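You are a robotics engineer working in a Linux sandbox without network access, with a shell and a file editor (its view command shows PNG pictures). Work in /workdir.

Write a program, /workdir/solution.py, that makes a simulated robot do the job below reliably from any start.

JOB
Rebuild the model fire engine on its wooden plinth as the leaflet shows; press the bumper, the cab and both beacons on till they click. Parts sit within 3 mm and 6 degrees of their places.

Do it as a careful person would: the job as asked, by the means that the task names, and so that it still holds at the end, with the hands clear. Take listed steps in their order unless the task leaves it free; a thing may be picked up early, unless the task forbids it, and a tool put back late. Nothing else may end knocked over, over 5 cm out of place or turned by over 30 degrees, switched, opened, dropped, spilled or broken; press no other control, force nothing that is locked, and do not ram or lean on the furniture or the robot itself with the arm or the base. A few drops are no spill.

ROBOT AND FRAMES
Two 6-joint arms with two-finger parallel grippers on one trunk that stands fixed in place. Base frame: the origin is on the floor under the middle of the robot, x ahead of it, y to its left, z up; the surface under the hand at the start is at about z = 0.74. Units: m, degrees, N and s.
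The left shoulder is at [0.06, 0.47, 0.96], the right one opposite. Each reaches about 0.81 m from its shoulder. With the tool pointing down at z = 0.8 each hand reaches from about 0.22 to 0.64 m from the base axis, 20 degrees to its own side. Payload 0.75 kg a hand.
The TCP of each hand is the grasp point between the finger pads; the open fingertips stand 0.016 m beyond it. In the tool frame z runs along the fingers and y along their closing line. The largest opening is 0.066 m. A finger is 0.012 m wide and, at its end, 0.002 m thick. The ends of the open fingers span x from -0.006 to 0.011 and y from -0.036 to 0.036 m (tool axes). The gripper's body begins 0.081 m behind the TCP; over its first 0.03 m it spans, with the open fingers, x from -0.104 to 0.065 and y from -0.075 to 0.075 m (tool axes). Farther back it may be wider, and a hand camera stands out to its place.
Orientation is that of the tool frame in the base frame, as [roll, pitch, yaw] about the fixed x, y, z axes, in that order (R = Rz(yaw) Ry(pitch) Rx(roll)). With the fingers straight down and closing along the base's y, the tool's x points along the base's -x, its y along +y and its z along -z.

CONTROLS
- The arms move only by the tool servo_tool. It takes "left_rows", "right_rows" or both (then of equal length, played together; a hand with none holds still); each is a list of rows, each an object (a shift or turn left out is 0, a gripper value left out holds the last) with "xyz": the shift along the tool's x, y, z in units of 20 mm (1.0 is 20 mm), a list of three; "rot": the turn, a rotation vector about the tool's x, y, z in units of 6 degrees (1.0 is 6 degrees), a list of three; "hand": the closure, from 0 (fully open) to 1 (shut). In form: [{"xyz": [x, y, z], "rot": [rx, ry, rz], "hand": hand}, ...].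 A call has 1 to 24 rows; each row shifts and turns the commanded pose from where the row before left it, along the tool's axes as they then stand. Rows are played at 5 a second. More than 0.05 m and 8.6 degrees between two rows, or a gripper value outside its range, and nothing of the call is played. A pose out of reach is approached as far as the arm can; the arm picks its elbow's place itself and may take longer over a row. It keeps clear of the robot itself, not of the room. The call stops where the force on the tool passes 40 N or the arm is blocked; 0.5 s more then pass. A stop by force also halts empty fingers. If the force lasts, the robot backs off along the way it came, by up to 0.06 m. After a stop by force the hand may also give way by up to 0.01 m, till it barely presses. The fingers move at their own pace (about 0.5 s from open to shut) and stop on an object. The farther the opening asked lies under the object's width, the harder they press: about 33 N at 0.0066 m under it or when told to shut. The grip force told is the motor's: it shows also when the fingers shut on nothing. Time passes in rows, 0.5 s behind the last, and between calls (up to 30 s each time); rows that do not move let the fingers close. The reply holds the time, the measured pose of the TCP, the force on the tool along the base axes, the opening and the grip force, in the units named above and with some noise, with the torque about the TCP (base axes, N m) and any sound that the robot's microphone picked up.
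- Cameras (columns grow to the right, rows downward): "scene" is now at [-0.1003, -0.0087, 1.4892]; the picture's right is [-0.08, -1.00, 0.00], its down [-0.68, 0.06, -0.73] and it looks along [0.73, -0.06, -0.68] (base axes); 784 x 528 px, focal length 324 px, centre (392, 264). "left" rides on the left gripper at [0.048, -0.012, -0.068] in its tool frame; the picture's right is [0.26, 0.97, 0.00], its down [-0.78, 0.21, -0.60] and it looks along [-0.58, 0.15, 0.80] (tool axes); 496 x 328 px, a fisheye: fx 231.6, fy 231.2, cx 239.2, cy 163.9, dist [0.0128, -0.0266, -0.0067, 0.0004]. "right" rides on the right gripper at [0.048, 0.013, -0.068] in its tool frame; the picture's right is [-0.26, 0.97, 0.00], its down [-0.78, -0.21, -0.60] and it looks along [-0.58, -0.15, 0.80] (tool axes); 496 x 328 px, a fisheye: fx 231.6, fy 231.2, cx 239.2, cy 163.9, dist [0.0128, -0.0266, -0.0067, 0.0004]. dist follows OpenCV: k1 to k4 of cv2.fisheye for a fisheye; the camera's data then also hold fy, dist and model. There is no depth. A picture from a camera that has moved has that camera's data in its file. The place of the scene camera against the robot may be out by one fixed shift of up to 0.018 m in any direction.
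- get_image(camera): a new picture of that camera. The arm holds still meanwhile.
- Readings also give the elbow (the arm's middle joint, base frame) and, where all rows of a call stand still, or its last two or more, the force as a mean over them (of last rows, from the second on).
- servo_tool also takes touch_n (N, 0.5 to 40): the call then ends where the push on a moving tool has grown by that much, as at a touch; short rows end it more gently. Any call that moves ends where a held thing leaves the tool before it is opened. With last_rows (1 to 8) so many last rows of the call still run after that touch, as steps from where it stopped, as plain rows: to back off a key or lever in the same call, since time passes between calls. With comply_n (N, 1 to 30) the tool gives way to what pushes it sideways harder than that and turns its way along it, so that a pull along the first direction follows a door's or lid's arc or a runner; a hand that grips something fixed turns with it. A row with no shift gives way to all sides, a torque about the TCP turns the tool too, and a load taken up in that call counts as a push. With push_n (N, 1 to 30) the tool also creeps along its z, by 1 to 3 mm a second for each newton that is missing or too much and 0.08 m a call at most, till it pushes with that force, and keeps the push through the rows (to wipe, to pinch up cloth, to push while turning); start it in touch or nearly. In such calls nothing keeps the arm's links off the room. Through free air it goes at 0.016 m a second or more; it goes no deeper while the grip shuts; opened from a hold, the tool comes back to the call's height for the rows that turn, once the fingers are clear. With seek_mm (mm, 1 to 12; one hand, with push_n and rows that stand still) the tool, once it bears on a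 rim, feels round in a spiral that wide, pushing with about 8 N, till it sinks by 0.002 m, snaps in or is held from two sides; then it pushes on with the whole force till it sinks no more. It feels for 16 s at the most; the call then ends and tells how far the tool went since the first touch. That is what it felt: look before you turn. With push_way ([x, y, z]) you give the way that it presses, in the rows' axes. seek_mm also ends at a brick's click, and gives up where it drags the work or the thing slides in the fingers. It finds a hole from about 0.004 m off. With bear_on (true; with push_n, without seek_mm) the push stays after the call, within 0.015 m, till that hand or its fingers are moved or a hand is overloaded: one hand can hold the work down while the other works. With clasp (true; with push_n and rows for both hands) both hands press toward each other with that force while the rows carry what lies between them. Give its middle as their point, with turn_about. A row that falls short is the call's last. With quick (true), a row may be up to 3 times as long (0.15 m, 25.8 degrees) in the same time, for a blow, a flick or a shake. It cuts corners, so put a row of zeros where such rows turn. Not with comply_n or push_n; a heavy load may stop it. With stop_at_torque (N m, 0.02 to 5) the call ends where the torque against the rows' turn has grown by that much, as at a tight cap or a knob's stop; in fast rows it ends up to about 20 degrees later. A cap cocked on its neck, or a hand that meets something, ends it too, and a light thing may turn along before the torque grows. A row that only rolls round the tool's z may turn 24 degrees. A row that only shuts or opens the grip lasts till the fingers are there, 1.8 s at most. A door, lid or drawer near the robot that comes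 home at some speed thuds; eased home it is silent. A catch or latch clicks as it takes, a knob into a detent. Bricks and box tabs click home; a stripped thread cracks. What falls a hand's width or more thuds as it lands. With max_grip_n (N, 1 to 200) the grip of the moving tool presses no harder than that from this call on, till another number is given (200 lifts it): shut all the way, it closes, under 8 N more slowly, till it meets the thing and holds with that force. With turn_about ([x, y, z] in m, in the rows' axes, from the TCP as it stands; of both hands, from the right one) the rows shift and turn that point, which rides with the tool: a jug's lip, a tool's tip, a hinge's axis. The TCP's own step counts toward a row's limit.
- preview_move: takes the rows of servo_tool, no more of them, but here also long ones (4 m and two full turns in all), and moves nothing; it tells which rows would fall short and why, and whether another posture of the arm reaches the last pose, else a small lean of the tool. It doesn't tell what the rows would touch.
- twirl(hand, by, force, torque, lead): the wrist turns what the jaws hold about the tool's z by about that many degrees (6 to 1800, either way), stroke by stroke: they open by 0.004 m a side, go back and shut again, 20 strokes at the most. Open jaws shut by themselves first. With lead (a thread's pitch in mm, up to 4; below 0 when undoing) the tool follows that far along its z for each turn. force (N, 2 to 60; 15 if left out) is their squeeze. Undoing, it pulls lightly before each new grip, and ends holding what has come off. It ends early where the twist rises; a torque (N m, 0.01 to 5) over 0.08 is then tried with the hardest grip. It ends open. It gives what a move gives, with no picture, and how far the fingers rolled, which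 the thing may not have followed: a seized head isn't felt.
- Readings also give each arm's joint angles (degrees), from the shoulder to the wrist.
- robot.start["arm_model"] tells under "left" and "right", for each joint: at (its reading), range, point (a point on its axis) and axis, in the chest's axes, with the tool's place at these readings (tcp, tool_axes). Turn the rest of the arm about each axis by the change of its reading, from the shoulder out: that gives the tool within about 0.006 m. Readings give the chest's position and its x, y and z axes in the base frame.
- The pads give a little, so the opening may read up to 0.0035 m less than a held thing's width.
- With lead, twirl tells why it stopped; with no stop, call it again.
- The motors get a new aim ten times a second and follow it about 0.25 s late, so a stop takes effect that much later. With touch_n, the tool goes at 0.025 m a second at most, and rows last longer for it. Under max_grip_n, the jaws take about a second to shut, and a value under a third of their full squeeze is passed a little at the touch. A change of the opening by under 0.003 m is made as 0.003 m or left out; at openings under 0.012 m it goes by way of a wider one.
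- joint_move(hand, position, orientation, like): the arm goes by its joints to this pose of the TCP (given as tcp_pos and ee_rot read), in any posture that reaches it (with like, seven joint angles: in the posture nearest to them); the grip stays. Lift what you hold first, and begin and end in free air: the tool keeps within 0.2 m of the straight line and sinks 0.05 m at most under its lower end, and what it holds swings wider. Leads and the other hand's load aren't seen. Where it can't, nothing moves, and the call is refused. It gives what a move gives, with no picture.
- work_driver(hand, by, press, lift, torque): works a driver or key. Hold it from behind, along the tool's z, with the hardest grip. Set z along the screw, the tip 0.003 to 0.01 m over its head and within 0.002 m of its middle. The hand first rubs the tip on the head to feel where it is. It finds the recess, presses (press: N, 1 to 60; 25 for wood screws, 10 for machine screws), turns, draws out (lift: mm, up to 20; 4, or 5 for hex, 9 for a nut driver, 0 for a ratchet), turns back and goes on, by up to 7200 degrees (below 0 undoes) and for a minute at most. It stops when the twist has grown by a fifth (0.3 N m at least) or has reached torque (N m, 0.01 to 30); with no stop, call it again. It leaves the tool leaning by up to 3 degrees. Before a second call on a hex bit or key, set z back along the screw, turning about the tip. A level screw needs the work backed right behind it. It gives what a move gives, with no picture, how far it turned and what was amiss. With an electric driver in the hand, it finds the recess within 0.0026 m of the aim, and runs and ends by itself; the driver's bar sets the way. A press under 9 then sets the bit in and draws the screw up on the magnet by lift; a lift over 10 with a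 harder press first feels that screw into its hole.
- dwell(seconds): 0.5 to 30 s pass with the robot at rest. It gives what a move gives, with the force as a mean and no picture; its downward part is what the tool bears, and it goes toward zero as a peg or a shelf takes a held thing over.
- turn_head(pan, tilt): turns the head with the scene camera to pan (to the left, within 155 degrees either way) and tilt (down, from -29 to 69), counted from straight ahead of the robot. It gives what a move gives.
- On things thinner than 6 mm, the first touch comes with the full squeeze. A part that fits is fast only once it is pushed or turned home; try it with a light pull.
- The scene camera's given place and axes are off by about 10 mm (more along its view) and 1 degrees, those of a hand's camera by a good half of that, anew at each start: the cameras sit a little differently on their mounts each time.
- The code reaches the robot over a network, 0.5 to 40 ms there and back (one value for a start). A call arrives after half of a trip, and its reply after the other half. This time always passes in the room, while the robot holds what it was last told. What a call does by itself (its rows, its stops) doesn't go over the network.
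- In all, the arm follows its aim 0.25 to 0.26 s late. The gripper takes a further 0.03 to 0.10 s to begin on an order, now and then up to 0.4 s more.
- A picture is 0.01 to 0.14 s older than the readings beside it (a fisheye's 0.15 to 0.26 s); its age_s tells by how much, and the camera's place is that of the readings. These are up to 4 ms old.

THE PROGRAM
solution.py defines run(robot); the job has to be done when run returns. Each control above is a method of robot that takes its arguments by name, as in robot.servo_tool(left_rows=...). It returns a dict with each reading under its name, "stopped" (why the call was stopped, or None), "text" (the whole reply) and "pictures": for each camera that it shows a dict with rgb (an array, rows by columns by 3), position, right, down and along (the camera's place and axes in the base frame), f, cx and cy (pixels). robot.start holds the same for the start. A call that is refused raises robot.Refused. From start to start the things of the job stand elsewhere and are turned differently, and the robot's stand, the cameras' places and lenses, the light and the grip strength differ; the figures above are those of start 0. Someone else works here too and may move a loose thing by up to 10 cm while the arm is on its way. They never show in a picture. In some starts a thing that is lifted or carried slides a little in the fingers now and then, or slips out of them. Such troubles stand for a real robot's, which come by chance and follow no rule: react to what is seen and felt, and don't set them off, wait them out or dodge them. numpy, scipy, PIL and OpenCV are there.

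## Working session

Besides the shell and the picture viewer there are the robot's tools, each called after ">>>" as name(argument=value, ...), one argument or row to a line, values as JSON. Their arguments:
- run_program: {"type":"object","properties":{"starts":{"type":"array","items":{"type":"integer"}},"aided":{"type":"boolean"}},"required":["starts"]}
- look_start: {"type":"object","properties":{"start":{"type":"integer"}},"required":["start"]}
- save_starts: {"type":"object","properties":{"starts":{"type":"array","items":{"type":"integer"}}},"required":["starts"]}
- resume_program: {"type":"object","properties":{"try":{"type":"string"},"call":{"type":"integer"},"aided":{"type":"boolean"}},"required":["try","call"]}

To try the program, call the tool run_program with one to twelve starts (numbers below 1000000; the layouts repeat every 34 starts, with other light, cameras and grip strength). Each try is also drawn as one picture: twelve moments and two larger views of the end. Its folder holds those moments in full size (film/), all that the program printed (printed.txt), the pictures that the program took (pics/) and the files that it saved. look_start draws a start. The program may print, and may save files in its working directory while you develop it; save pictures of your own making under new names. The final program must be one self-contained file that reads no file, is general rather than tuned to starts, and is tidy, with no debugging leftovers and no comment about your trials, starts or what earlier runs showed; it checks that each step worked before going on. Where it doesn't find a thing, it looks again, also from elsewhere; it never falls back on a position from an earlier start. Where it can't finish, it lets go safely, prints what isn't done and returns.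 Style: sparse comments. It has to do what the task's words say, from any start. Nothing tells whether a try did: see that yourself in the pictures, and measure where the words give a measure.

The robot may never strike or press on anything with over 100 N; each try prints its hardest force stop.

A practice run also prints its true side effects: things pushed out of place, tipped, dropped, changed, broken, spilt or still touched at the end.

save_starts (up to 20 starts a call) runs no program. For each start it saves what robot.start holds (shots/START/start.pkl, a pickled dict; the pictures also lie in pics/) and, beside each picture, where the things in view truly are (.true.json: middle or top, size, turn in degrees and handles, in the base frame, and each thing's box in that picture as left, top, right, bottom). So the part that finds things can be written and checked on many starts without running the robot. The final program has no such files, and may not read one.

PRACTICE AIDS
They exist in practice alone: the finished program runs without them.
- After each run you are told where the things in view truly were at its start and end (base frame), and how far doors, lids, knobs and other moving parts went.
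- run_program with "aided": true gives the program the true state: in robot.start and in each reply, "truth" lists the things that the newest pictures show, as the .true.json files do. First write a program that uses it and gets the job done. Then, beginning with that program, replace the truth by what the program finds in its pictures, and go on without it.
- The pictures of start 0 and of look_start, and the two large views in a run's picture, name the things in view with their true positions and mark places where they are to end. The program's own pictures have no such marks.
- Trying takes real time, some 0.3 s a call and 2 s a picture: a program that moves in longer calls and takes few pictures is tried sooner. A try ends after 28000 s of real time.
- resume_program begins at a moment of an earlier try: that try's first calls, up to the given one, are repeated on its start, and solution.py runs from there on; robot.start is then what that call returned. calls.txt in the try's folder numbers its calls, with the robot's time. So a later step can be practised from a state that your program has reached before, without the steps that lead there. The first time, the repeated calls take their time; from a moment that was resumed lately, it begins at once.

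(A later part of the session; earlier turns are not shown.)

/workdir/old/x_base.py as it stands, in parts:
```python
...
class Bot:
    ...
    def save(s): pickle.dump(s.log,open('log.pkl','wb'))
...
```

View /workdir/runs/047_start229/film.png

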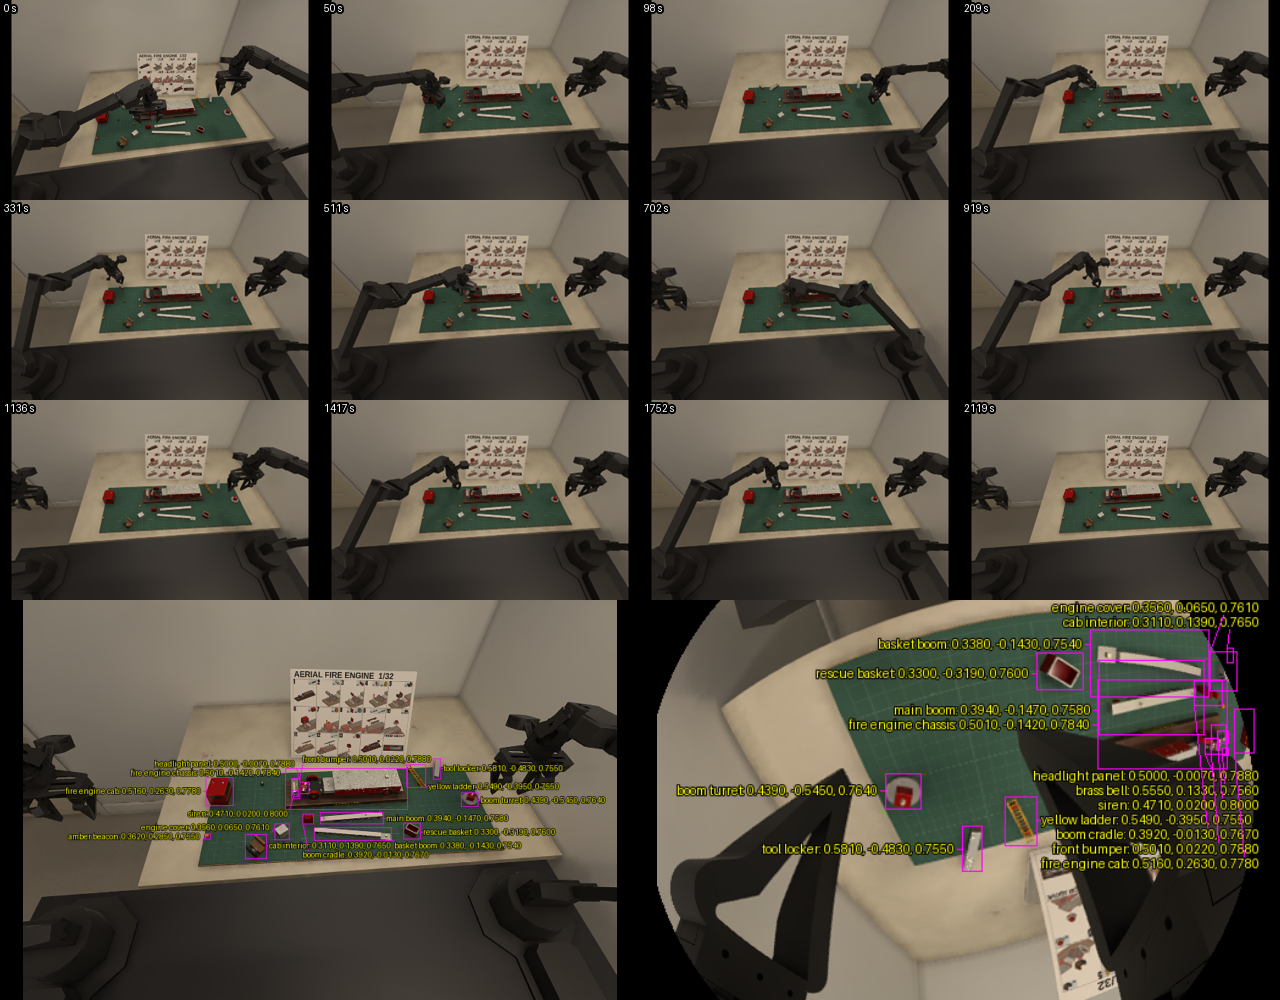

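```bash
cd /workdir && ls runs/047_start229/ && ls runs/047_start229/pics | wc -l && head -c 1500 runs/047_start229/calls.txt && cat src/m_job.py
```

```text
calls.txt
film
film.png
pics
printed.txt
solution.py
392
1 1.0 s joint_move
2 5.1 s servo_tool
3 5.9 s joint_move
4 7.6 s servo_tool
5 8.7 s turn_head
6 9.7 s dwell
7 9.7 s get_image
8 13.4 s servo_tool
9 16.9 s servo_tool
10 17.9 s dwell
11 17.9 s get_image
12 21.2 s servo_tool
13 22.2 s dwell
14 22.2 s get_image
15 25.2 s servo_tool
16 26.2 s dwell
17 26.2 s get_image
18 28.8 s servo_tool
19 29.8 s dwell
20 29.8 s get_image
21 31.7 s servo_tool
22 32.7 s dwell
23 32.8 s get_image
24 35.5 s servo_tool
25 36.5 s dwell
26 36.5 s get_image
27 38.7 s servo_tool
28 39.7 s dwell
29 39.7 s get_image
30 43.0 s servo_tool
31 44.0 s dwell
32 44.0 s get_image
33 46.9 s servo_tool
34 48.0 s dwell
35 48.0 s get_image
36 50.0 s servo_tool
37 51.1 s dwell
38 51.1 s get_image
39 52.3 s servo_tool
40 53.3 s dwell
41 53.3 s get_image
42 55.1 s servo_tool
43 61.6 s servo_tool
44 62.5 s servo_tool
45 65.6 s servo_tool
46 66.6 s dwell
47 66.6 s get_image
48 69.5 s servo_tool
49 70.5 s dwell
50 70.5 s get_image
51 73.6 s servo_tool
52 74.6 s dwell
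53 74.6 s get_image
54 77.1 s servo_tool
55 78.1 s dwell
56 78.2 s get_image
57 80.0 s servo_tool
58 81.0 s dwell
59 81.1 s get_image
60 84.0 s servo_tool
61 85.1 s dwell
62 85.1 s get_image
63 87.4 s servo_tool
64 88.4 s dwell
65 88.4 s get_image
66 91.1 s servo_tool
67 92.2 s dwell
68 92.2 s get_image
69 94.9 s servo_tool
70 95.9 s dwell
71 95.9 s get_image
72 98.0 s servo_tool
73 99.1 s dwell
74 99.1 s get_image
75 100.5 s servo_tool
76 101.5 s dwell
77 101.5 s get_image
78 103.1 s servo_tool
79 132.8 s se

# The job

# Where to try in turn when a part comes to stand on its pins' tips, in units of its play.
PECKS = np.array([(0, 0), (0, 0), (1, 0), (-1, 0), (0, 1), (0, -1), (1.3, 1.3), (-1.3, -1.3), (1.3, -1.3), (-1.3, 1.3),
                  (2.4, 0), (-2.4, 0), (0, 2.4), (0, -2.4)])


def squared(place, grasp, share=1.0):
    """Where a part at this place in the hand comes to lie when the jaws have closed on it and turned it square."""
    middle = apply(grasp, PAD)
    face = np.eye(3)[np.abs(grasp[:3, 1]).argmax()]
    axis = place[:3, :3] @ face * np.sign(face @ grasp[:3, 1])
    R = turn(share * unit(np.cross(axis, [0, 1, 0])) * np.arccos(min(axis[1], 1))) @ place[:3, :3]
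    return pose(apply(place, middle) * [1, 0, 1], R) @ pose(-middle)


class Builder(Bench):
    def look_round(self):
        self.get_bearings()
        pictures = self.survey()
        self.find([CHASSIS], pictures)
        if not self.loose:
            raise Defeat("the chassis can't be found")
        self.built["chassis"], = self.loose
        self.find(PARTS, pictures)

    def build(self):
        tries, shunned = Counter(), {name: [] for name, *_ in STEPS}
        for _ in range(3):
            while step := next((step for step in STEPS if step[0] not in self.built), None):
                tries[step[0]] += 1
                if tries[step[0]] > 15:
                    raise Defeat("the %s won't go on" % step[0])
                try:
                    self.transfer(step, shunned[step[0]])
                except Trouble as trouble:
                    note("TROUBLE", step[0], trouble)
                    self.recover(step)
                    self.review([step[2]])
            if self.review([name for name, *_ in STEPS]):
                return
        raise Defeat("parts keep coming off")

    def review(self, names):
        """Inspects those of these parts that are only set on; any that has come off is loose again."""
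        for name, kind, *_ in STEPS:
            if name in names and name in self.built and not kind.press and kind is not INTERIOR:
                thing = self.built.pop(name)
                if self.inspect(thing, trust=0.4):
                    self.built[name] = thing
        return all(name in self.built for name in names)

    def seat(self, step):
        return self.built[step[2]].T @ pose(step[3])

    def at_hand(self, kind):
        """The loose parts of this kind, once all that is in doubt has been looked into."""
        for _ in range(3):
            if self.clues or self.scene.missing([kind] * PARTS.count(kind)):
                self.find(PARTS)
            if things := [thing for thing in self.loose if thing.kind is kind]:
                return things
        raise Defeat("the %s is nowhere to be seen" % kind.name)

    def transfer(self, step, shunned):
        """Takes the part to its seat, or to where it can be taken better."""
        things = self.at_hand(step[1])
        for thing in things:
            seated = thing.kind.aligned(self.seat(step), thing.T)
            if thing.fallen and np.abs(apply(thing.T - seated, thing.shape.corners)).max() < 2.5:
                thing.T, thing.fallen = seated, False
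                return self.finish(step, thing)
        seat = reachable_seat(self.arms, self.scene, things[0], self.seat(step))
        if seat is None:
            raise Defeat("the %s's seat is out of reach" % step[0])
        plans = [(plan_transfer(self.arms, self.scene, thing, seat, shunned,
                                direct=thing.lead > 0.1 or not ground(thing.centre)), thing)
                 for thing in things if not thing.fallen]
        if not any(plan for plan, _ in plans):
            plans = [(plan_fetch(self.arms, self.scene, thing, shunned), thing) for thing in things]
        plan, thing = min(plans, key=lambda pair: pair[0].cost if pair[0] else np.inf)
        if plan is None:
            for arm in self.arms:
                arm.stretch()
            self.lose(thing, thing.centre)
            raise Trouble("no hand gets at the %s" % step[0])
        arm, thing.T = plan.arm, thing.T @ plan.spin
        note("PLAN", step[0], arm.side, "cost %.1f width %.1f opening %.1f" % (plan.cost, plan.width, plan.opening), thing.centre, "->", plan.goal is not None and plan.goal[:3, 3], plan.final, (thing.T @ plan.grasp)[:3, 2])
        shunned.append((arm, thing.T @ plan.grasp))
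        self.park(but=arm)
        self.pick(thing, plan)
        shunned.pop()
        turned = np.linalg.norm(offset(arm.load.place, inv(plan.grasp))[3:])
        shifted = np.linalg.norm(apply(arm.load.place @ plan.grasp, PAD) - PAD)
        note("   astray", turned / DEG, apply(arm.load.place @ plan.grasp, PAD) - PAD)
        if plan.goal is None or turned > 6 * DEG or shifted > 3:
            plan = (plan_transfer(self.arms, self.scene, thing, seat, holder=arm, direct=plan.final)
                    or plan_laying(self.arms, self.scene, arm))
            note("   onward", plan and (plan.cost, plan.goal[2, :3], (plan.goal @ plan.grasp)[:3, 2]))
            if plan is None:
                raise Trouble("there is no room to set the %s down" % step[0])
        if plan.final:
            self.insert(arm, step, plan.goal)
        else:
            self.set_down(arm, plan.goal)

    def recover(self, step):
        """Draws the hands up, and sets down what they still hold."""
        for arm, attempt in itertools.product(self.arms, range(4)):
            if arm.load and (arm.width < 1.2 or attempt == 3):
                self.lose(arm.load.thing, arm.tool[:3, 3])
                arm.load = None
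            if arm.parked or attempt and not arm.load and arm.width > OPEN - 4:
                continue
            with contextlib.suppress(Trouble):
                if arm.room(arm.tool) < 15:
                    arm.glide([backed(arm.tool, 35)], pace=12)
                if not arm.load:
                    arm.grip(OPEN)
                    continue
                self.in_hand(arm, arm.look())
                plan = attempt < 2 and (
                    plan_transfer(self.arms, self.scene, arm.load.thing, self.seat(step), holder=arm, direct=False)
                    or plan_laying(self.arms, self.scene, arm))
                self.set_down(arm, plan.goal if plan else arm.load.origin)

    def locate(self, thing, pic, shift=2.0, angle=3.0, reaches=(3, 2)):
        """Refits a loose part with a new picture; the older ones count only if they agree."""
        alone = self.scene.fit(thing, [pic], rest_prior(thing, shift, angle), reaches=reaches)[0]
        shifts = apply(alone, thing.shape.corners) - apply(thing.T, thing.shape.corners)
        moved = np.abs(shifts).max() > 2 and not thing.kind.round
        thing.pictures = [pic] if moved else thing.pictures[-3:] + [pic]
        return self.scene.refit(thing, thing.pictures, rest_prior(thing, shift, angle), reaches)

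    def sight(self, arm, thing):
        """Looks at a loose part again and fits it by outline and colours. Gives the picture and the likeness."""
        pic = self.look(arm, thing)
        views = [self.scene.view_of(thing, pic)]

        def fitted(start, pictures, credit=0.0):
            thing.T, thing.pictures = start, pictures
            self.locate(thing, pic, 3, 4, (6, 4, 3, 2))
            likeness = self.scene.likeness(thing, pic)
            return likeness + 0.6 * red_match(thing.shape, thing.T, views) + credit, likeness, thing.T, thing.pictures

        fits = [fitted(thing.T, thing.pictures, 0.1)]
        starts = [climb(thing.shape, thing.T, views)] + [thing.T @ T for T in thing.kind.mistakes if T[0, 0] > 0.99]
        _, likeness, thing.T, thing.pictures = max(fits + [fitted(T, []) for T in starts], key=lambda fit: fit[0])
        note("   likeness %.2f" % likeness, thing.T is not fits[0][2] and "CLIMBED")
        return pic, likeness

    def pick(self, thing, plan):
        arm = plan.arm

        def hold(dz=0.0):
            return backed(thing.T @ plan.grasp, dz)

        tips = apply(hold(), [(x, y * plan.opening / 2, 16) for x in (-1.1, 8.9) for y in (-1, 1)])
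        clear = max(apply(thing.T, thing.shape.corners)[:, 2].max() - tips[:, 2].min(), 4) + 3
        if arm.width < OPEN - 4:
            arm.grip(OPEN)
        arm.travel(hold(max(clear + 28, TALLEST - tips[:, 2].min())))
        pic, likeness = self.sight(arm, thing)
        if likeness < min(thing.merit / 2, 0.6):
            self.lose(thing, thing.centre)
            raise Trouble("the %s isn't where it was" % thing.kind.name)
        self.note_strays(pic, thing.centre)
        if self.clues:
            raise Trouble("things have been moved")
        if arm.strain(hold()) == np.inf or self.scene.hand_gap(hold(), plan.opening, [thing]) < -0.5:
            raise Trouble("the %s lies otherwise than thought" % thing.kind.name)
        arm.grip(plan.opening)
        arm.glide([hold(clear + 6)])
        arm.settle(hold(clear + 2), within=1.0)
        self.locate(thing, pic := arm.look())
        before = Load(thing, inv(arm.tool) @ thing.T, plan.width, pic.seen_from(arm.mount))
        for dz in np.arange(clear - 2, 1, -4):
            arm.step(hold(dz))
            if np.linalg.norm(arm.miss(hold(dz))[:2]) > 1.5:
                arm.settle(hold(dz), within=1.0, tries=3)
        arm.settle(hold(), within=0.8)
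        if arm.miss(hold())[2] > 3.5:
            raise Trouble("the fingers don't get down round the %s" % thing.kind.name)
        arm.relax()
        if np.linalg.norm(arm.miss(hold())) > 1.8:
            arm.settle(hold(), within=0.8)
        closing = arm.tool
        arm.grip(0, max_grip_n=25)
        note("   gripped", arm.width, arm.reply[arm.side + "_grasp_force"])
        if arm.width < 1.2 or abs(arm.width - plan.width) > 3 + 0.5 * plan.width * (plan.goal is None):
            arm.grip(plan.opening)
            self.lose(thing, thing.centre)
            raise Trouble("the grip on the %s missed" % thing.kind.name)
        arm.lower(closing, PAD, 1)
        pic = arm.look()
        place = inv(arm.tool) @ thing.T
        place[1, 3] -= apply(place @ plan.grasp, PAD)[1]
        fits = []
        for share in (0, 0.33, 0.67, 1) if plan.goal is None else [0 if thing.kind.round else 1]:
            thing.T = arm.tool @ squared(place, plan.grasp, share)
            doubt = (1.5, 4) if plan.goal is None else (np.array([0.7, 0.7, 0.2]), np.array([0.5, 0.5, 1]))
            fits.append((self.scene.refit(thing, [pic], spread(*doubt), (4, 3, 2)), thing.T))
        share, thing.T = max(fits, key=lambda fit: fit[0])
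        if thing.kind.small and plan.goal is not None:
            before.place = inv(arm.tool) @ thing.T
            before.follow(pic.seen_from(arm.mount), -arm.tool[2, :3])
            thing.T = arm.tool @ before.place
        arm.load, thing.pictures = Load(thing, inv(arm.tool) @ thing.T, arm.width, pic.seen_from(arm.mount)), []
        note("   held", pic.n, fmt(offset(arm.load.place, place)), "%.2f" % share)
        arm.glide([raised(arm.tool, 25)], pace=12)
        if plan.goal is None:
            self.in_hand(arm, arm.look())

    def in_hand(self, arm, pic):
        arm.load.thing.T = arm.tool @ arm.load.place
        arm.load.follow(pic.seen_from(arm.mount, pic.free & ~self.scene.hidden(arm.load.thing, pic)), -arm.tool[2, :3])
        arm.load.thing.T = arm.tool @ arm.load.place

    def set_down(self, arm, goal):
        load, arm.sounds = arm.load, ""
        arm.travel(raised(goal, 18) @ inv(load.place))
        self.in_hand(arm, arm.look())
        for dz in (9, 5, 2.5):
            arm.settle(raised(goal, dz) @ inv(load.place), within=2, tries=3)
        for dz in (1, 0, -1, -2):
            arm.step(raised(goal, dz) @ inv(load.place), learn=False)
            if apply(arm.tool @ load.place, load.thing.shape.corners)[:, 2].min() < 0.4:
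                break
        load.thing.T = resting(load.thing.shape, arm.tool @ load.place)
        self.release(arm)
        if load.thing.fallen or load.thing.doubtful or goal[2, 2] < 0.999 or self.sight(arm, load.thing)[1] < 1.1:
            self.lose(load.thing, load.thing.centre)

    def release(self, arm):
        """Opens as far as there is room, and draws back."""
        arm.relax(5 * arm.clicked)  # the least pull would undo a click
        tool, thing = arm.tool, arm.load.thing
        roomy = (m for m in (16, 11, 7) if self.scene.hand_gap(tool, min(arm.width + m, OPEN), [thing], 3) > 1.5)
        margin = next(roomy, 4)
        arm.load = None
        arm.grip(min(arm.width + margin, OPEN))
        for dz in np.arange(3, apply(thing.T, thing.shape.corners)[:, 2].max() - tool[2, 3] + 22, 4):
            arm.step(backed(tool, dz))
        arm.glide([backed(arm.tool, 30)], pace=12)
        arm.grip(OPEN)

    def watch(self, step, arm):
        """Refits the held part, the chassis and this step's carrier with a new picture."""
        pic, chassis, carrier = arm.look(), self.built["chassis"], self.built[step[2]]
        if arm.load:
            self.in_hand(arm, pic)
            pic = pic.seen_from(pic.T, pic.free & ~grown(pic.covered(arm.load.thing.shape.solids, arm.load.thing.T), 3))
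        chassis.pictures = chassis.pictures[-1:] + [pic]
        T = self.scene.fit(chassis, chassis.pictures, rest_prior(chassis, 1.0, 0.4), reaches=(4, 3, 2), most=700)[0]
        note("   watch chassis", fmt(offset(T, chassis.T)))
        shift = T @ inv(chassis.T)
        for thing in self.built.values():
            thing.T = T if thing is chassis else shift @ thing.T
        if carrier is not chassis:
            prior = spread(np.array([0.5, 0.5, 0.1]), np.array([0.1, 0.1, 0.4]))
            carrier.T = self.scene.fit(carrier, [pic], prior, reaches=(3, 2), most=500)[0]

    def insert(self, arm, step, goal):
        """Sets the held part on its pins, lets go, and presses it home if it clicks."""
        thing, twist = arm.load.thing, inv(self.seat(step)) @ goal
        arm.sounds, self.built["chassis"].pictures = "", []
        arm.travel(raised(goal, thing.kind.mouths[0] + 22) @ inv(arm.load.place))
        self.watch(step, arm)
        with self.steadying(self.built[step[2]], arm):
            self.peck(arm, step, twist)
            thing.T = thing.kind.aligned(self.seat(step), goal)
            if thing.kind is BEACON:  # fingertips would slide off its dome
                arm.press(arm.load.place[:3, 3], thing.T[:3, 3])
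            if self.built[step[2]].kind.tail:
                self.line_up(arm)
            self.release(arm)
        self.finish(step, thing, bool(thing.kind.press) and arm.clicked)

    def finish(self, step, thing, clicked=False):
        if not clicked and not self.inspect(thing, [T for T in thing.kind.mistakes if abs(T[0, 0]) > 0.99]):
            raise Trouble("the %s doesn't sit" % step[0])
        if thing.kind.press and not clicked:
            self.press_home(thing)
        self.built[step[0]] = thing

    def peck(self, arm, step, twist):
        """Lowers the held part gently, here and there if need be, till it slides onto its pins."""
        load, kind = arm.load, step[1]
        mouths, low_enough = kind.mouths, 2.0 if self.built[step[2]].kind.tail else 0.5

        def aim(aside=(0, 0)):
            return nudge(self.seat(step) @ twist, np.r_[aside, 0, 0, 0, 0]) @ inv(load.place)

        for aside in PECKS * kind.play:
            if arm.strain(aim()) == np.inf or self.scene.hand_gap(aim(), load.width, [load.thing]) < -1.5:
                raise Trouble("the %s sits badly in the hand" % step[0])
            place = load.place
            arm.settle(raised(aim(aside), mouths[0] + 4), place[:3, 3], within=0.8, tries=6)
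            self.watch(step, arm)
            if np.linalg.norm(apply(load.place - place, kind.shape.middle)) > 2.5:  # to be seen better from higher up
                load.place, mouths = place, kind.mouths
                arm.glide([raised(aim(aside), mouths[0] + 22)], pace=12)
                self.watch(step, arm)
                continue
            for mouth, floor in zip(mouths, [*np.add(mouths[1:], 3.5), low_enough]):
                if (height := arm.thread(aim(aside), load.place[:3, 3], mouth, floor)) > floor:
                    break
            if height < (2.8 if kind.small or kind.shape.size[0] > 80 else min(mouths[-1], 7.3) - 2.2):
                return
            mouths = kind.mouths if height > mouths[-1] + 3 else mouths[-1:]
            arm.relax()
        raise Trouble("the %s doesn't find its pins" % step[0])

    def line_up(self, arm):
        """Draws the held part toward the model's middle line, against the play of all that carries it."""
        chassis, point = self.built["chassis"].T, arm.load.place[:3, 3]
        goal = pose(-chassis[:3, 1] * apply(inv(chassis) @ arm.tool, point)[1]) @ arm.tool
        for _ in range(3):
            note("   LINE UP", arm.miss(goal, point))
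            if abs(arm.miss(goal, point) @ chassis[:3, 1]) > 1.3:
                arm.step(goal, point, learn=False)

    @contextlib.contextmanager
    def steadying(self, carrier, busy):
        """Rests the other hand's fingertips on the tail of a part that would tip under the busy hand's push."""
        arm, found = next(arm for arm in self.arms if arm is not busy), None
        if carrier.kind.tail and arm.outward * (apply(carrier.T, carrier.kind.tail) - busy.tool[:3, 3])[1] > 0:
            tools, tips = touches(apply(carrier.T, carrier.kind.tail))
            apart = np.linalg.norm((tools - busy.tool)[:, :3] @ [0, 0, -130, 1], axis=1)
            with self.scene.sharing(busy.hand):
                found = cheapest(touch_strains(arm, tools) + (np.maximum(320 - apart, 0) / 25) ** 2, lambda i: (
                    0 if self.scene.hand_gap(tools[i], 0, [carrier]) > 6 else np.inf, 0), 400)
        if found is None:
            yield
            return
        touch, tip = tools[found[0]], tips[found[0]]
        note("   STEADY", touch[:3, 2], "%.1f" % found[1], apart[found[0]])
        try:
            with self.scene.sharing(busy.hand):
                self.approach(arm, touch, tip)
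            arm.lower(raised(touch, 1), tip, 0)
            arm.relax()
            note("   steady at", arm.miss(touch, tip))
            with self.scene.sharing(arm.hand):
                yield
        finally:
            with self.scene.sharing(busy.hand):
                if not arm.parked:
                    arm.glide([raised(arm.tool, 25)], pace=12)
                self.park(but=busy)
                arm.grip(OPEN)

    def approach(self, arm, touch, tip):
        """Brings the closed fingertips to just over where they are to touch."""
        arm.grip(0)
        arm.travel(raised(touch, 16))
        arm.look()
        for dz in (8, 4):
            arm.settle(raised(touch, dz), tip, within=0.6)

    def judge(self, thing, pic, mistakes):
        """How much better a picture suits a part on its seat than off, how surely it is there, and where if off."""
        seat, shape, fits = thing.T, thing.shape, []
        lifts = [pose((0, 0, 0.8)), pose((0, 0, 7.3))]
        lifts += [pose((0, 0, 4), ry(s / shape.size[0])) for s in (10, -10) if shape.size[0] > 80]
        for k, start in enumerate([*lifts, *mistakes]):
            thing.T = seat @ start
            T, _, share = self.scene.fit(thing, [pic], spread(np.array([0.4, 0.4, 0.9]), 1), reaches=(3, 2))
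            seated = k < len(lifts) and apply(T - seat, shape.corners)[:, 2].max() < 3.4
            favour = self.scene.favours(pic, thing, T, fits[0][2] if fits else T)
            fits.append((share + red_match(shape, T, [pic]) + favour, seated, T))
        thing.T = seat
        on, off = (max((fit for fit in fits if fit[1] == seated), key=lambda fit: fit[0],
                       default=(fits[0][0] - 1, seated, seat)) for seated in (True, False))
        note("   SITS", thing.kind.name, pic.n, fmt(offset(on[2], seat)), "lead %.2f there %.2f" % (on[0] - off[0], self.scene.favours(pic, thing, on[2])))
        return on[0] - off[0], self.scene.favours(pic, thing, (on if on[0] > off[0] else off)[2]), off[2]

    def inspect(self, thing, mistakes=(), trust=0.0):
        """Whether a part, seen from the side, is down on its seat. In doubt it is looked at from elsewhere too."""
        pictures, verdicts, lead, there = [], [], 0, 0
        while len(pictures) < 3 and (lead < 0.25 or there < 0):
            pic = self.view(thing.centre, max(110, thing.shape.radius + 30), 48, pictures, across=thing.length)
            if not pic:
                break
            pictures.append(pic)
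            verdicts.append(self.judge(thing, pic, mistakes))
            lead, there = np.mean([verdict[:2] for verdict in verdicts], 0)
        if there < -0.05 - trust / 2:
            self.lose(thing, thing.centre)
        elif lead < -0.2 - trust:
            thing.T = min(verdicts, key=lambda verdict: verdict[0])[2]
        else:
            return True
        return False

    def press_home(self, thing):
        """Presses on the part with closed fingertips till it clicks."""
        spot = apply(thing.T, thing.kind.press)
        tools, tips = touches(spot)
        options = [(touch_strains(arm, tools), arm) for arm in self.arms]
        costs, arm = min(options, key=lambda option: option[0].min() + option[1].parked)
        for _ in range(10):
            found = cheapest(costs, lambda i: (
                0.3 * max(4 - self.scene.hand_gap(tools[i], 0, [thing], 4), 0) ** 2, 0), 400)
            if found is None:
                break
            touch, tip = tools[found[0]], tips[found[0]]
            note("   PRESS", thing.kind.name, touch[:3, 2], touch[:3, 0], "%.1f" % found[1])
            costs += np.abs(tools - touch)[:, :3, :3].max((1, 2)) < 0.6
            self.park(but=arm)
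            self.approach(arm, touch, tip)
            arm.sounds = ""
            for dz in (2, 0, -1):
                arm.step(raised(touch, dz), tip, learn=False)
            arm.press(tip, spot)
            arm.glide([raised(touch, 25)], pace=12)
            arm.grip(OPEN)
            if arm.clicked:
                return
            if not self.inspect(thing):
                raise Trouble("the %s came off under the fingers" % thing.kind.name)
        print("No click was heard from the %s." % thing.kind.name)


def run(robot):
    builder = Builder(robot)
    try:
        builder.look_round()
        builder.build()
    except (Trouble, Defeat) as trouble:
        left = [name for name, *_ in STEPS if name not in builder.built]
        print("Stopped: %s. Not done: %s." % (trouble, ", ".join(left)))
    with contextlib.suppress(Trouble):
        builder.park()
```

```bash
cd /workdir && ls runs/047_start229/pics | grep png | tr '\n' ' ' | sed 's/.png//g'; echo; cat runs/047_start229/printed.txt; awk '$4=="get_image"{n++} END{print n}' runs/047_start229/calls.txt; grep -n "snap\|pop" runs/047_start229/calls.txt | head; ls /tmp/*.py | head -80; cat py
```

```text
000_left 000_right 000_scene 008_scene 013_left 017_left 020_left 024_left 027_left 031_left 034_left 038_left 041_left 045_left 048_left 057_right 060_right 064_right 067_right 071_right 075_right 078_right 082_right 085_right 089_right 092_right 097_right 1000_right 1004_right 1010_left 1013_left 1020_right 1027_left 102_right 1031_left 1035_left 1038_left 1043_right 1047_right 1051_right 1057_left 1060_left 1065_left 1069_left 106_right 1073_left 1076_left 1080_right 1085_left 1089_left 1092_left 1095_left 109_right 1100_left 1104_left 1108_left 1111_left 1115_right 1119_right 1123_right 1129_left 1132_left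 1137_left 1141_left 1145_left 1148_left 1152_right 1156_right 115_left 1162_left 1165_left 1168_left 1172_left 1186_left 1196_left 1199_left 119_left 1203_left 1220_left 1223_left 1227_left 1231_left 1239_left 123_left 1252_left 1255_left 1258_left 1277_left 1281_left 1284_left 1287_left 128_left 135_left 143_left 150_left 156_left 193_left 198_left 217_left 221_left 241_left 249_left 260_left 265_left 280_left 284_left 290_left 298_left 302_left 309_left 334_left 337_left 344_right 350_left 359_left 368_left 375_left 378_left 407_left 410_left 414_left 417_left 420_left 424_left 430_left 440_left 444_left 460_left 466_right 471_right 482_right 488_right 492_right 521_right 550_right 577_right 612_right 641_right 670_right 701_right 731_right 757_left 760_left 763_left 767_left 771_left 775_left 779_left 783_right 787_right 791_right 798_left 801_left 805_left 810_left 814_left 818_left 823_right 827_right 832_right 838_left 841_left 846_left 850_left 854_left 857_left 861_right 865_right 869_right 876_left 879_left 882_left 888_left 900_left 907_left 912_left 916_left 919_left 923_right 928_right 933_right 939_left 942_left 947_left 951_left 956_left 959_left 963_right 967_right 971_right 977_left 980_left 985_left 989_left 993_left 996_left 
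Stopped: the bell won't go on. Not done: bell, interior, cab, left beacon, right beacon, engine cover, cradle, ladder, locker, turret, main boom, basket boom, basket.
193
/tmp/a1.py
/tmp/a2.py
/tmp/a3.py
/tmp/a4.py
/tmp/a5.py
/tmp/a6.py
/tmp/a7.py
/tmp/a8.py
/tmp/a9.py
/tmp/b1.py
/tmp/b2.py
/tmp/b210.py
/tmp/b3.py
/tmp/b4.py
/tmp/bell.py
/tmp/c1.py
/tmp/c2.py
/tmp/c3.py
/tmp/e.py
/tmp/e1.py
/tmp/e2.py
/tmp/e3.py
/tmp/e4.py
/tmp/e5.py
/tmp/f1.py
/tmp/fake3.py
/tmp/h1.py
/tmp/h2.py
/tmp/held.py
/tmp/lad.py
/tmp/lat.py
/tmp/lat2.py
/tmp/lint.py
/tmp/m1.py
/tmp/m2.py
/tmp/m3.py
/tmp/neg.py
/tmp/neg2.py
/tmp/q.py
/tmp/r1.py
/tmp/s1.py
/tmp/s2.py
/tmp/s3.py
/tmp/s4.py
/tmp/sits.py
/tmp/sn.py
/tmp/sn2.py
/tmp/sn3.py
/tmp/t1.py
/tmp/tr.py
/tmp/unwrapped.py
#!/bin/bash
PYTHONPATH=/workdir:$PYTHONPATH exec python3 "$@"
```

```bash
cd /workdir && cat src/k_look.py src/g_stray.py
```

```text
# Looking round

# Views of the left half of the table: the spot looked at, the distance, the heading and the tilt.
SURVEY = [(-120, 370, 215, 0, 10), (40, 400, 215, 20, 15), (250, 400, 230, 0, 42), (270, 270, 240, -20, 45),
          (130, 300, 200, -30, 25), (90, 90, 260, -45, 25), (-60, 10, 230, -70, 35), (-110, 170, 200, -100, 10),
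          (20, 210, 200, -60, 15), (-20, 300, 190, -40, 30)]
TALLEST = 62.0


class Bench:
    """The two arms and what they have seen."""

    def __init__(self, robot):
        self.robot, self.scene = robot, Scene()
        self.arms = [Arm(robot, side, pose(), self.scene) for side in ("left", "right")]
        self.built, self.clues, self.examined = {}, [], []

    @property
    def loose(self):
        placed = [*self.built.values(), *(arm.load.thing for arm in self.arms if arm.load)]
        return [thing for thing in self.scene.things if thing.kind and thing not in placed]

    def lose(self, thing, near):
        self.scene.things.remove(thing)
        self.clues.append(np.r_[near[:2], 0])

    def look(self, arm, but=None):
        """A new picture. Parts that it shows to have left their places are forgotten."""
        pic = arm.appraise(arm.look())
        for thing in self.loose:
            if thing is not but and thing.gone(pic):
                note("   GONE", thing.kind.name, thing.centre, pic.n)
                self.lose(thing, thing.centre)
        return pic

    def note_strays(self, pic, near):
        """Takes anything unknown on the board near this spot for a clue, once."""
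        for cells in blobs([self.scene.unexplained(pic)]):
            cells = cells[cells[:, 2] > 0]
            if len(cells) > 40 and np.linalg.norm(cells - near, axis=1).min() < 110 and all(
                    np.linalg.norm(cells - spot, axis=1).min() > 10 for spot in self.examined):
                note("   STRAY", cells.mean(0), len(cells), pic.n)
                self.examined.append(cells[len(cells) // 2])
                self.clues.append(self.examined[-1])

    def get_bearings(self):
        """Takes the arms out of the head's view, and finds the board and what stands round it."""
        for arm in self.arms:
            arm.jump(inverse(arm.shoulder, raised(arm.reading, max(1000 - arm.reading[2, 3], 5)))[0])
            count = int(np.linalg.norm(offset(forward(arm.shoulder, arm.home), arm.reading)[:3]) / 30) + 2
            arm.parked = arm.play(np.linspace(arm.q, arm.home, count) - sag(arm.home))
        for pan, tilt in ((-4, 52), (10, 45), (-20, 45), (0, 62)):
            self.robot.turn_head(pan=pan, tilt=tilt)
            self.robot.dwell(seconds=0.5)
            self.overview = Picture(self.robot.get_image(camera="scene")["pictures"]["scene"])
            board = find_board(self.overview)
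            if board is not None:
                break
        else:
            raise Defeat("the work board isn't in sight")
        self.overview.T = inv(fit_board(self.overview, board)) @ self.overview.told
        self.easel, self.foot = Thing(EASEL, find_easel(self.overview)), Thing(FOOT, None)
        self.scene.things += [self.easel, Thing(WALL, pose()), self.foot]
        self.stand_at(inv(board))

    def stand_at(self, base):
        """Takes this for the robot's pose in the world; an arm that has seen the board knows better."""
        self.foot.T, self.scene.midline = base, base[1, 3]
        for arm in self.arms:
            if not arm.cal.sightings:
                arm.cal = Calibration(arm.shoulder, arm.mount, base)

    def park(self, but=None):
        for arm in self.arms:
            if arm is not but and not arm.parked:
                arm.travel(arm.tool_at(arm.home))
                arm.parked = True

    def survey(self):
        """Pictures of the whole table. They also tell how each arm truly stands and where its fingers are."""
        everything, self.scene.floor = [], TALLEST
        for arm in self.arms:
            self.park(but=arm)
            arm.grip(OPEN)
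            pictures = []
            for x, y, distance, heading, tilt in SURVEY:
                _, tool = arm.vantage(np.array([x, arm.outward * y, 0]), distance, lambda headings, tilts: (
                    wrap(headings - arm.outward * heading * DEG) / 0.5) ** 2 + ((tilts - tilt * DEG) / 0.2) ** 2)
                if tool is not None and arm.route(arm.tool, tool):
                    arm.travel(tool)
                    pictures.append(arm.look())
            if arm.cal.sightings < 3:
                raise Defeat("the %s camera can't make out the board" % arm.side)
            if not everything:
                self.stand_at(arm.cal.base)
            arm.grip(20)
            arm.fit_fingers(pictures[-4:] + [arm.look()])
            arm.grip(OPEN)
            pictures = [pic for pic in pictures if pic.sure or pic.sightings >= 3]
            for pic in pictures:
                arm.mask_fingers(pic)
            arm.appraise(*pictures)
            everything += pictures
        self.scene.floor = TABLE
        prior = spread(np.array([15, 15, 0.1]), np.array([0.1, 0.1, 4]))
        self.easel.T = self.scene.fit(self.easel, everything + [self.overview], prior, reaches=(9, 7, 5, 3, 2))[0]
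        return everything

    def view(self, target, distance, tilt, earlier=(), wary=False, across=(0, 0, 0)):
        """A new picture of the target, across this direction and unlike the earlier ones; None if no hand gets there.

        A wary hand keeps high enough to pass over parts that haven't been found.
        """
        def wish(headings, tilts):
            sight = np.c_[np.cos(headings) * np.sin(tilts), np.sin(headings) * np.sin(tilts), -np.cos(tilts)]
            return ((tilts - tilt * DEG) / 0.25) ** 2 + 12 * (sight @ across) ** 2 + sum(
                4 * np.exp(4 * (sight @ unit(target - pic.T[:3, 3]) - 1)) for pic in earlier)

        self.scene.floor = TALLEST if wary else TABLE
        if wary and self.built:
            top = max(apply(thing.T, thing.shape.corners)[:, 2].max() for thing in self.built.values())
            self.scene.hazards = [Thing(HEADROOM, raised(self.built["chassis"].T, top))]
        try:
            ways = [(*arm.vantage(target, distance, wish), arm) for arm in self.arms]
            _, tool, arm = min(ways, key=lambda way: way[0] + 2 * way[2].parked + 5 * bool(way[2].load))
            if tool is None:
                return None
            self.park(but=arm)
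            arm.travel(tool)
        except Trouble:
            return None
        finally:
            self.scene.floor, self.scene.hazards = TABLE, []
        return self.look(arm)

    def salvage(self, kinds, along):
        """Looks from all round for parts that have fallen onto the model, this far along it."""
        spot, pictures = self.scene.top(apply(self.built["chassis"].T, (along, 0, 0))), []
        for tilt in (10, 40, 40, 40):
            pictures += filter(None, [self.view(spot, 190, tilt, pictures, wary=True)])
        for kind in kinds if pictures else ():
            thing, closer = find_fallen(self.scene, kind, pictures, spot, 130), []
            note("   SALVAGE", kind.name, [p.n for p in pictures], thing and (thing.centre, thing.T[2, :3], thing.merit, thing.lead))
            if not thing or thing.merit < 0.5:
                continue
            with self.scene.sharing([thing]):
                distance = max(115, kind.shape.radius + 50)
                for tilt in (20, 45, 45, 45):
                    closer += filter(None, [self.view(thing.centre, distance, tilt, closer, across=thing.length / 2)])
            thing = find_fallen(self.scene, kind, pictures + closer, thing.centre, kind.shape.radius + 10)
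            note("   SALVAGE closer", kind.name, [p.n for p in closer], thing and (thing.centre, thing.T[2, :3], thing.merit, thing.lead))
            if thing and thing.merit > 0.7:
                self.scene.things.append(thing)

    def find(self, kinds, pictures=()):
        """Looks round, first where the clues lead, till a part of each of these kinds is made out beyond doubt."""
        looked = [spot for i, spot in enumerate(self.clues)
                  if all(np.linalg.norm(spot - other) > 80 for other in self.clues[:i])]
        pictures = [*pictures, *filter(None, [self.view(spot, 220, 15, wary=True) for spot in looked])]

        def weights(xy):
            def round_about(spot, radius):
                return np.exp(-((xy - spot[:2]) ** 2).sum(-1) / radius ** 2)

            weight = np.where((xy[..., 0] < 340) & (np.abs(xy[..., 1]) < 480), 1.0, 0.1)
            weight *= 0.02 + sum(round_about(spot, 140) for spot in self.clues)
            return weight * np.prod([1 - 0.9 * round_about(spot, 50) for spot in looked], 0)

        def sights(thing, distance=200, central=0.95):
            return [pic for pic in pictures if np.linalg.norm(pic.T[:3, 3] - thing.centre) < distance
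                    and pic.shows(pic.project(thing.centre))
                    and pic.T[:3, 2] @ unit(thing.centre - pic.T[:3, 3]) > central]

        # Where along the model to look for what stays missing, by the turns that are left then.
        salvages = {14: -130, 12: 130, 10: 0} if self.built else {}
        for x, y, _ in (apply(inv(self.built["chassis"].T), clue) for clue in self.clues):
            if abs(x) < 240 and abs(y) < 110:
                salvages[23] = np.clip(x, -150, 150)
        for turns_left in range(24, -1, -1):
            found = self.scene.detect(kinds, pictures, 0.8 if turns_left > 18 else 0.67)
            # A part that was moved between the pictures shows only in the latest ones.
            if not found and len(pictures) > 4 and (found := self.scene.detect(kinds, pictures[-4:], 1.1)):
                pictures = pictures[-4:]
            if turns_left in salvages and self.scene.missing(kinds):
                self.salvage(self.scene.missing(kinds), salvages[turns_left])
            doubtful = [thing for thing in found if len(sights(thing)) < 3 * thing.doubtful + (thing.lead < 0.08)
                        or len(sights(thing, 350, 0.7)) < 3]
            missing, sure = self.scene.missing(kinds), set(self.scene.things) - set(doubtful)
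            note("find", len(pictures), "missing", [k.name for k in missing], [(t.kind.name, t.centre.round(), round(t.merit, 2), round(t.lead, 2)) for t in doubtful])
            if not turns_left or not missing and not doubtful:
                break
            views = [self.view(thing.centre, max(125, thing.shape.radius + 70), 42, sights(thing), across=thing.length)
                     for thing in sorted(doubtful, key=lambda thing: thing.centre[1])]
            if missing:
                target = self.scene.unseen(pictures, weights)
                earlier = [pic for pic in pictures if pic.shows(pic.project(target))][-2:]
                views.append(self.view(target, 200, 15, earlier, wary=True))
                looked.append(target)
                note("   looked at", target)
            elif not any(views):
                break
            pictures = pictures[-34:] if sure <= set(self.scene.things) else []
            pictures += filter(None, views)
            self.scene.things = [thing for thing in self.scene.things if thing not in doubtful]
        self.clues = []


# Parts that have fallen onto the model

SIGHTS = unit(np.array([d for d in itertools.product(range(-2, 3), repeat=3) if 2 in np.abs(d)]))


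@functools.cache
def all_aspects(shape, count=40):
    """The shape's surface from each of SIGHTS, in as many samples, with its middle as the origin."""
    rows = []
    for sight in SIGHTS:
        points, paints, normals, each = shape.surface(sight, 2 * count)
        i = np.linspace(0, len(points) - 1, count).astype(int)
        rows.append((points[i] - shape.middle, paints[i], normals[i], each * len(points) / count))
    return [np.array(column) for column in zip(*rows)]


def tumbled_scores(shape, turns, centres, views):
    """For many poses at once: the area that looks like the shape, less what doesn't."""
    points, paints, normals, areas = all_aspects(shape)
    scores = 0
    for pic in views:
        i = ((pic.T[:3, 3] - centres)[:, None] @ turns @ SIGHTS.T)[:, 0].argmax(1)
        looks = shining(paints[i], normals[i], -SIGHTS[i, None], turns[:, None, 2]) if MIRROR in paints else paints[i]
        evidence = evidence_at(pic, points[i] @ turns.transpose(0, 2, 1) + centres[:, None], looks) * (looks >= 0)
        scores = scores + sharpness(pic, centres) * areas[i] * evidence.sum(1)
    return scores


def tumble(kind, views, spots, carried, rng):
    """Throws the part at these spots, turned anyhow or much as it was carried, and lets the best throws creep uphill.

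    Gives their poses, best first.
    """
    shape = kind.shape
    arms = np.sqrt(shape.size @ shape.size - shape.size ** 2) / 2
    quaternions = rng.normal(size=(8000, 4)) + np.outer(np.arange(8000) % 2, [0, 0, 0, 10])
    turns = carried @ Rotation.from_quat(quaternions).as_matrix()
    centres = rng.choice(spots, len(turns))
    centres = centres + (turns @ (rng.uniform(-0.4, 0.4, (len(turns), 3, 1)) * shape.size[:, None]))[..., 0]
    scores = tumbled_scores(shape, turns, centres, views)
    for count, step in zip(np.geomspace(500, 60, 32).astype(int), np.geomspace(2 + shape.radius / 6, 0.7, 32)):
        best = np.argsort(-scores)[:count]
        moves = rng.normal(size=(count, 8, 6)) * step * (rng.random((count, 8, 6)) < 0.5) * np.arange(8)[:, None] / 5
        swings = Rotation.from_rotvec((moves[..., 3:] / arms).reshape(-1, 3)).as_matrix()
        turned = turns[best, None] @ swings.reshape(count, 8, 3, 3)
        shifted = centres[best, None] + moves[..., :3] @ turns[best].transpose(0, 2, 1)
        scores = tumbled_scores(shape, turned.reshape(-1, 3, 3), shifted.reshape(-1, 3), views).reshape(count, 8)
        turns, centres, scores = (a[np.arange(count), scores.argmax(1)] for a in (turned, shifted, scores))
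    return [pose(centres[i], turns[i]) @ pose(-shape.middle) for i in np.argsort(-scores)]


def find_fallen(scene, kind, pictures, near, reach):
    """The best fit of this part lying anyhow on the model, or against it, so near this spot; or None."""
    rng, shape = np.random.default_rng(len(pictures)), kind.shape
    spots = near + rng.uniform(-reach, reach, (200000, 3))
    spots = spots[spots[:, 2] > ground(spots)]
    gaps = np.min([thing.shape.distance(apply(inv(thing.T), spots), 20) for thing in scene.things if thing.kind], 0)
    spots = spots[(gaps > 1) & (gaps < 20)]
    if not len(spots):
        return None
    views = [scene.against(pic) for pic in best_views(pictures, spots[:200], 6)]
    worth = sum(sharpness(pic, spots) * evidence_at(pic, spots[:, None], kind.paints).max(1) for pic in views)
    chassis, starts, fits = next(thing for thing in scene.things if thing.kind is CHASSIS), [], []
    for T in tumble(kind, views, spots[np.argsort(-worth)[:200]], chassis.T[:3, :3], rng):
        if len(starts) < 10 and all(kind.differ(T, S) for S in starts):
            starts.append(T)
    for T in starts:
        fit = Thing(shape, T, kind)
        fit.fallen, fit.pictures = True, [view.whole for view in views[:3]]
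        for reaches in ((5, 3), (3, 2)):
            fit.share = scene.refit(fit, views, spread(2, 200 / shape.radius), reaches, shape.radius / 8)
        (fit.score,), (fit.area,) = colour_score(shape, [fit.T], views)
        fit.red = red_match(shape, fit.T, views)
        note("      try", fit.centre.round(1), fit.T[2, :3], fit.T[:2, 0], "score %.0f area %.0f share %.2f red %.2f gap %.1f sunk %.1f" % (fit.score, fit.area, fit.share, fit.red, scene.gap(shape, fit.T), scene.sunk(shape, fit.T)))
        if scene.gap(shape, fit.T) < 3 and scene.sunk(shape, fit.T) < 2.5:
            fits.append(fit)
    return champion(fits, max(fit.area for fit in fits)) if fits else None
```

```bash
cd /workdir && cat > /tmp/mont.py <<'E'
import sys,glob
from PIL import Image, ImageDraw
run=sys.argv[1]; ns=sys.argv[2:]
ims=[]
for n in ns:
    f=glob.glob(f'runs/{run}/pics/{int(n):03d}_*.png')[0]
    im=Image.open(f).convert('RGB')
    im=im.point(lambda v:int(255*(v/255)**0.7))
    ImageDraw.Draw(im).text((3,3),f.split('/')[-1],fill=(255,255,0))
    ims.append(im)
W=3; H=(len(ims)+W-1)//W
out=Image.new('RGB',(496*W,328*H))
for i,im in enumerate(ims): out.paste(im,(496*(i%W),328*(i//W)))
out.save('v/a.png')
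E
./py /tmp/mont.py 047_start229 198 217 221 241 249 260 265 280 284 290 298 302
```

```text
(no output)
```

View /workdir/v/a.png

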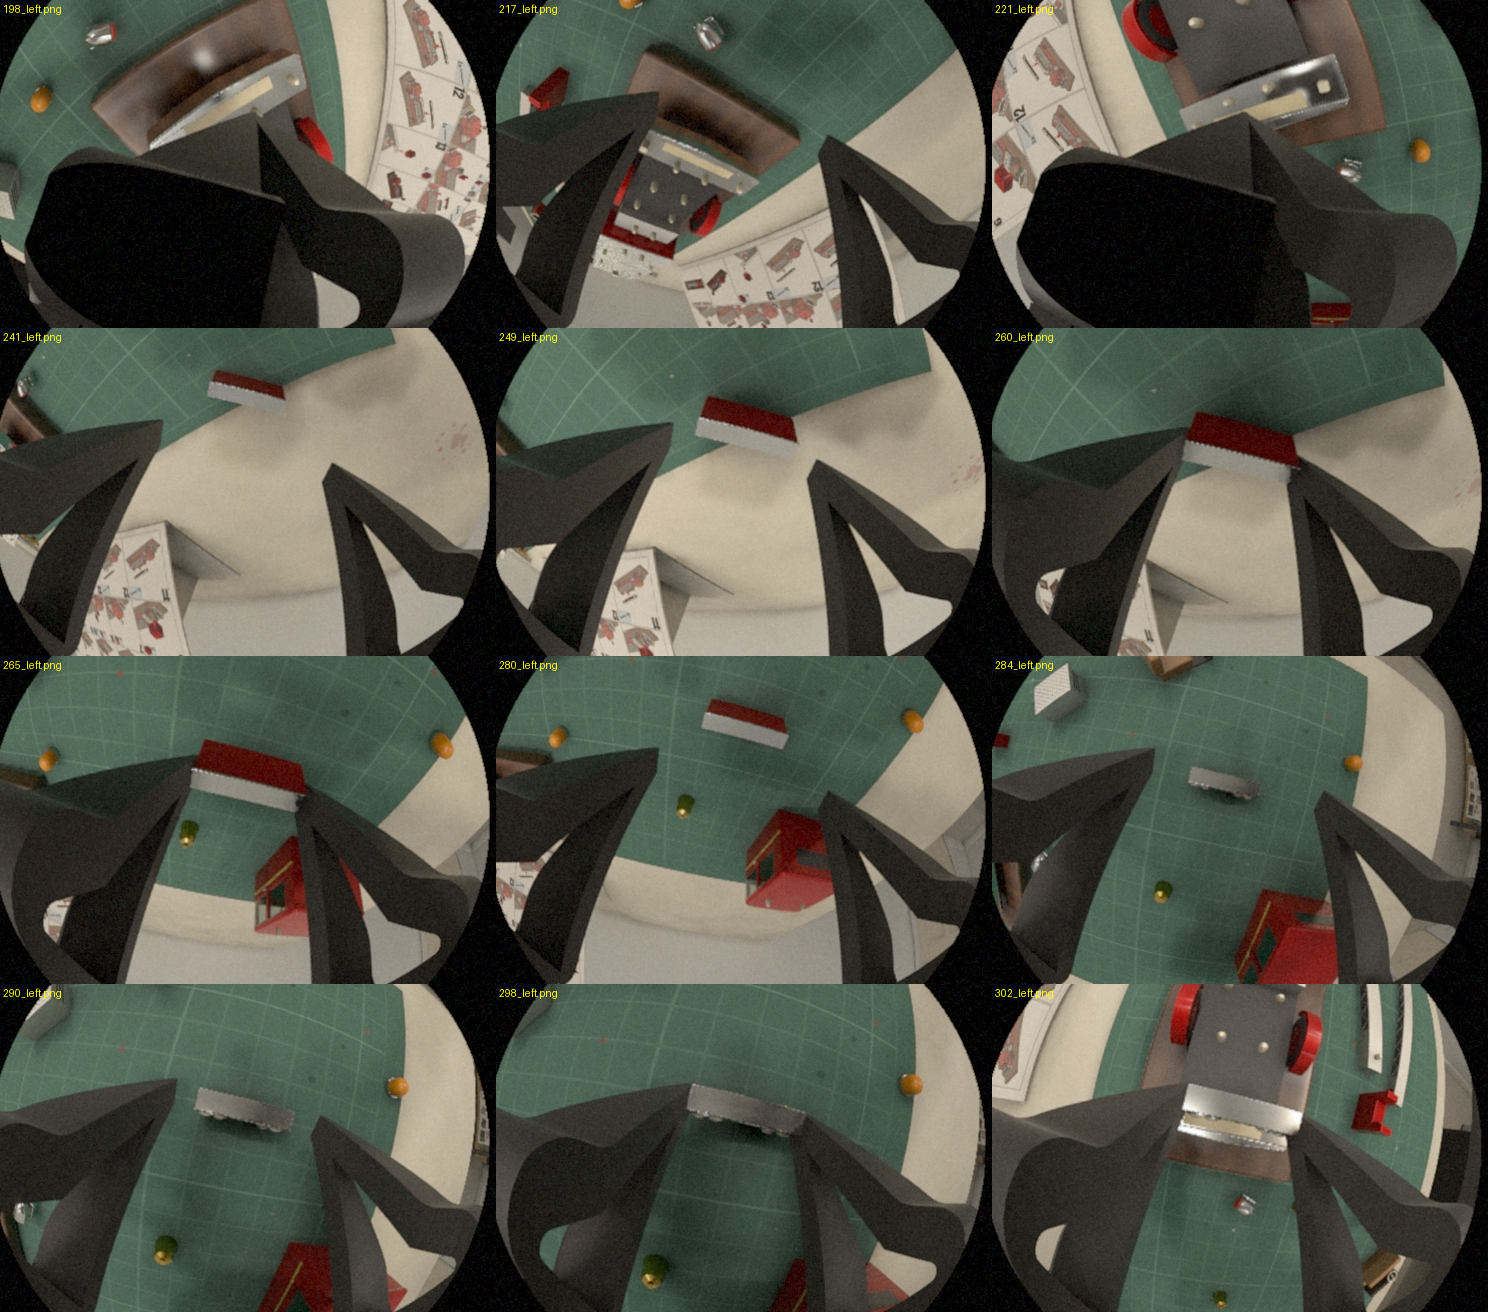

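```bash
cd /workdir && ./py /tmp/mont.py 047_start229 309 334 337 344 350 359 368 375 378 407 410 414; sed -n 290,345p runs/047_start229/calls.txt | tr '\n' ';'
```

```text
290 405.0 s servo_tool;291 405.9 s servo_tool;292 406.7 s servo_tool;293 407.4 s servo_tool;294 408.9 s servo_tool;295 410.3 s servo_tool;296 415.8 s servo_tool;297 416.9 s servo_tool;298 418.0 s dwell;299 418.0 s get_image;300 419.7 s servo_tool;301 420.7 s dwell;302 420.7 s get_image;303 426.8 s servo_tool;304 428.3 s servo_tool;305 433.8 s servo_tool;306 435.2 s servo_tool;307 436.2 s dwell;308 436.2 s get_image;309 442.5 s servo_tool;310 443.6 s servo_tool;311 449.1 s servo_tool;312 450.1 s servo_tool;313 451.1 s dwell;314 451.1 s get_image;315 453.8 s servo_tool;316 454.9 s servo_tool;317 455.6 s servo_tool;318 456.4 s servo_tool;319 457.1 s servo_tool;320 457.8 s servo_tool;321 458.9 s dwell;322 458.9 s get_image;323 459.9 s servo_tool;324 460.6 s servo_tool;325 461.3 s servo_tool;326 462.1 s servo_tool;327 462.8 s servo_tool;328 463.5 s servo_tool;329 465.1 s servo_tool;330 466.1 s dwell;331 466.1 s get_image;332 468.0 s servo_tool;333 473.8 s servo_tool;334 479.3 s servo_tool;335 480.9 s servo_tool;336 481.9 s dwell;337 481.9 s get_image;338 483.2 s servo_tool;339 484.2 s dwell;340 484.3 s get_image;341 485.6 s servo_tool;342 486.3 s servo_tool;343 487.0 s servo_tool;344 487.8 s servo_tool;345 488.5 s servo_tool;
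```

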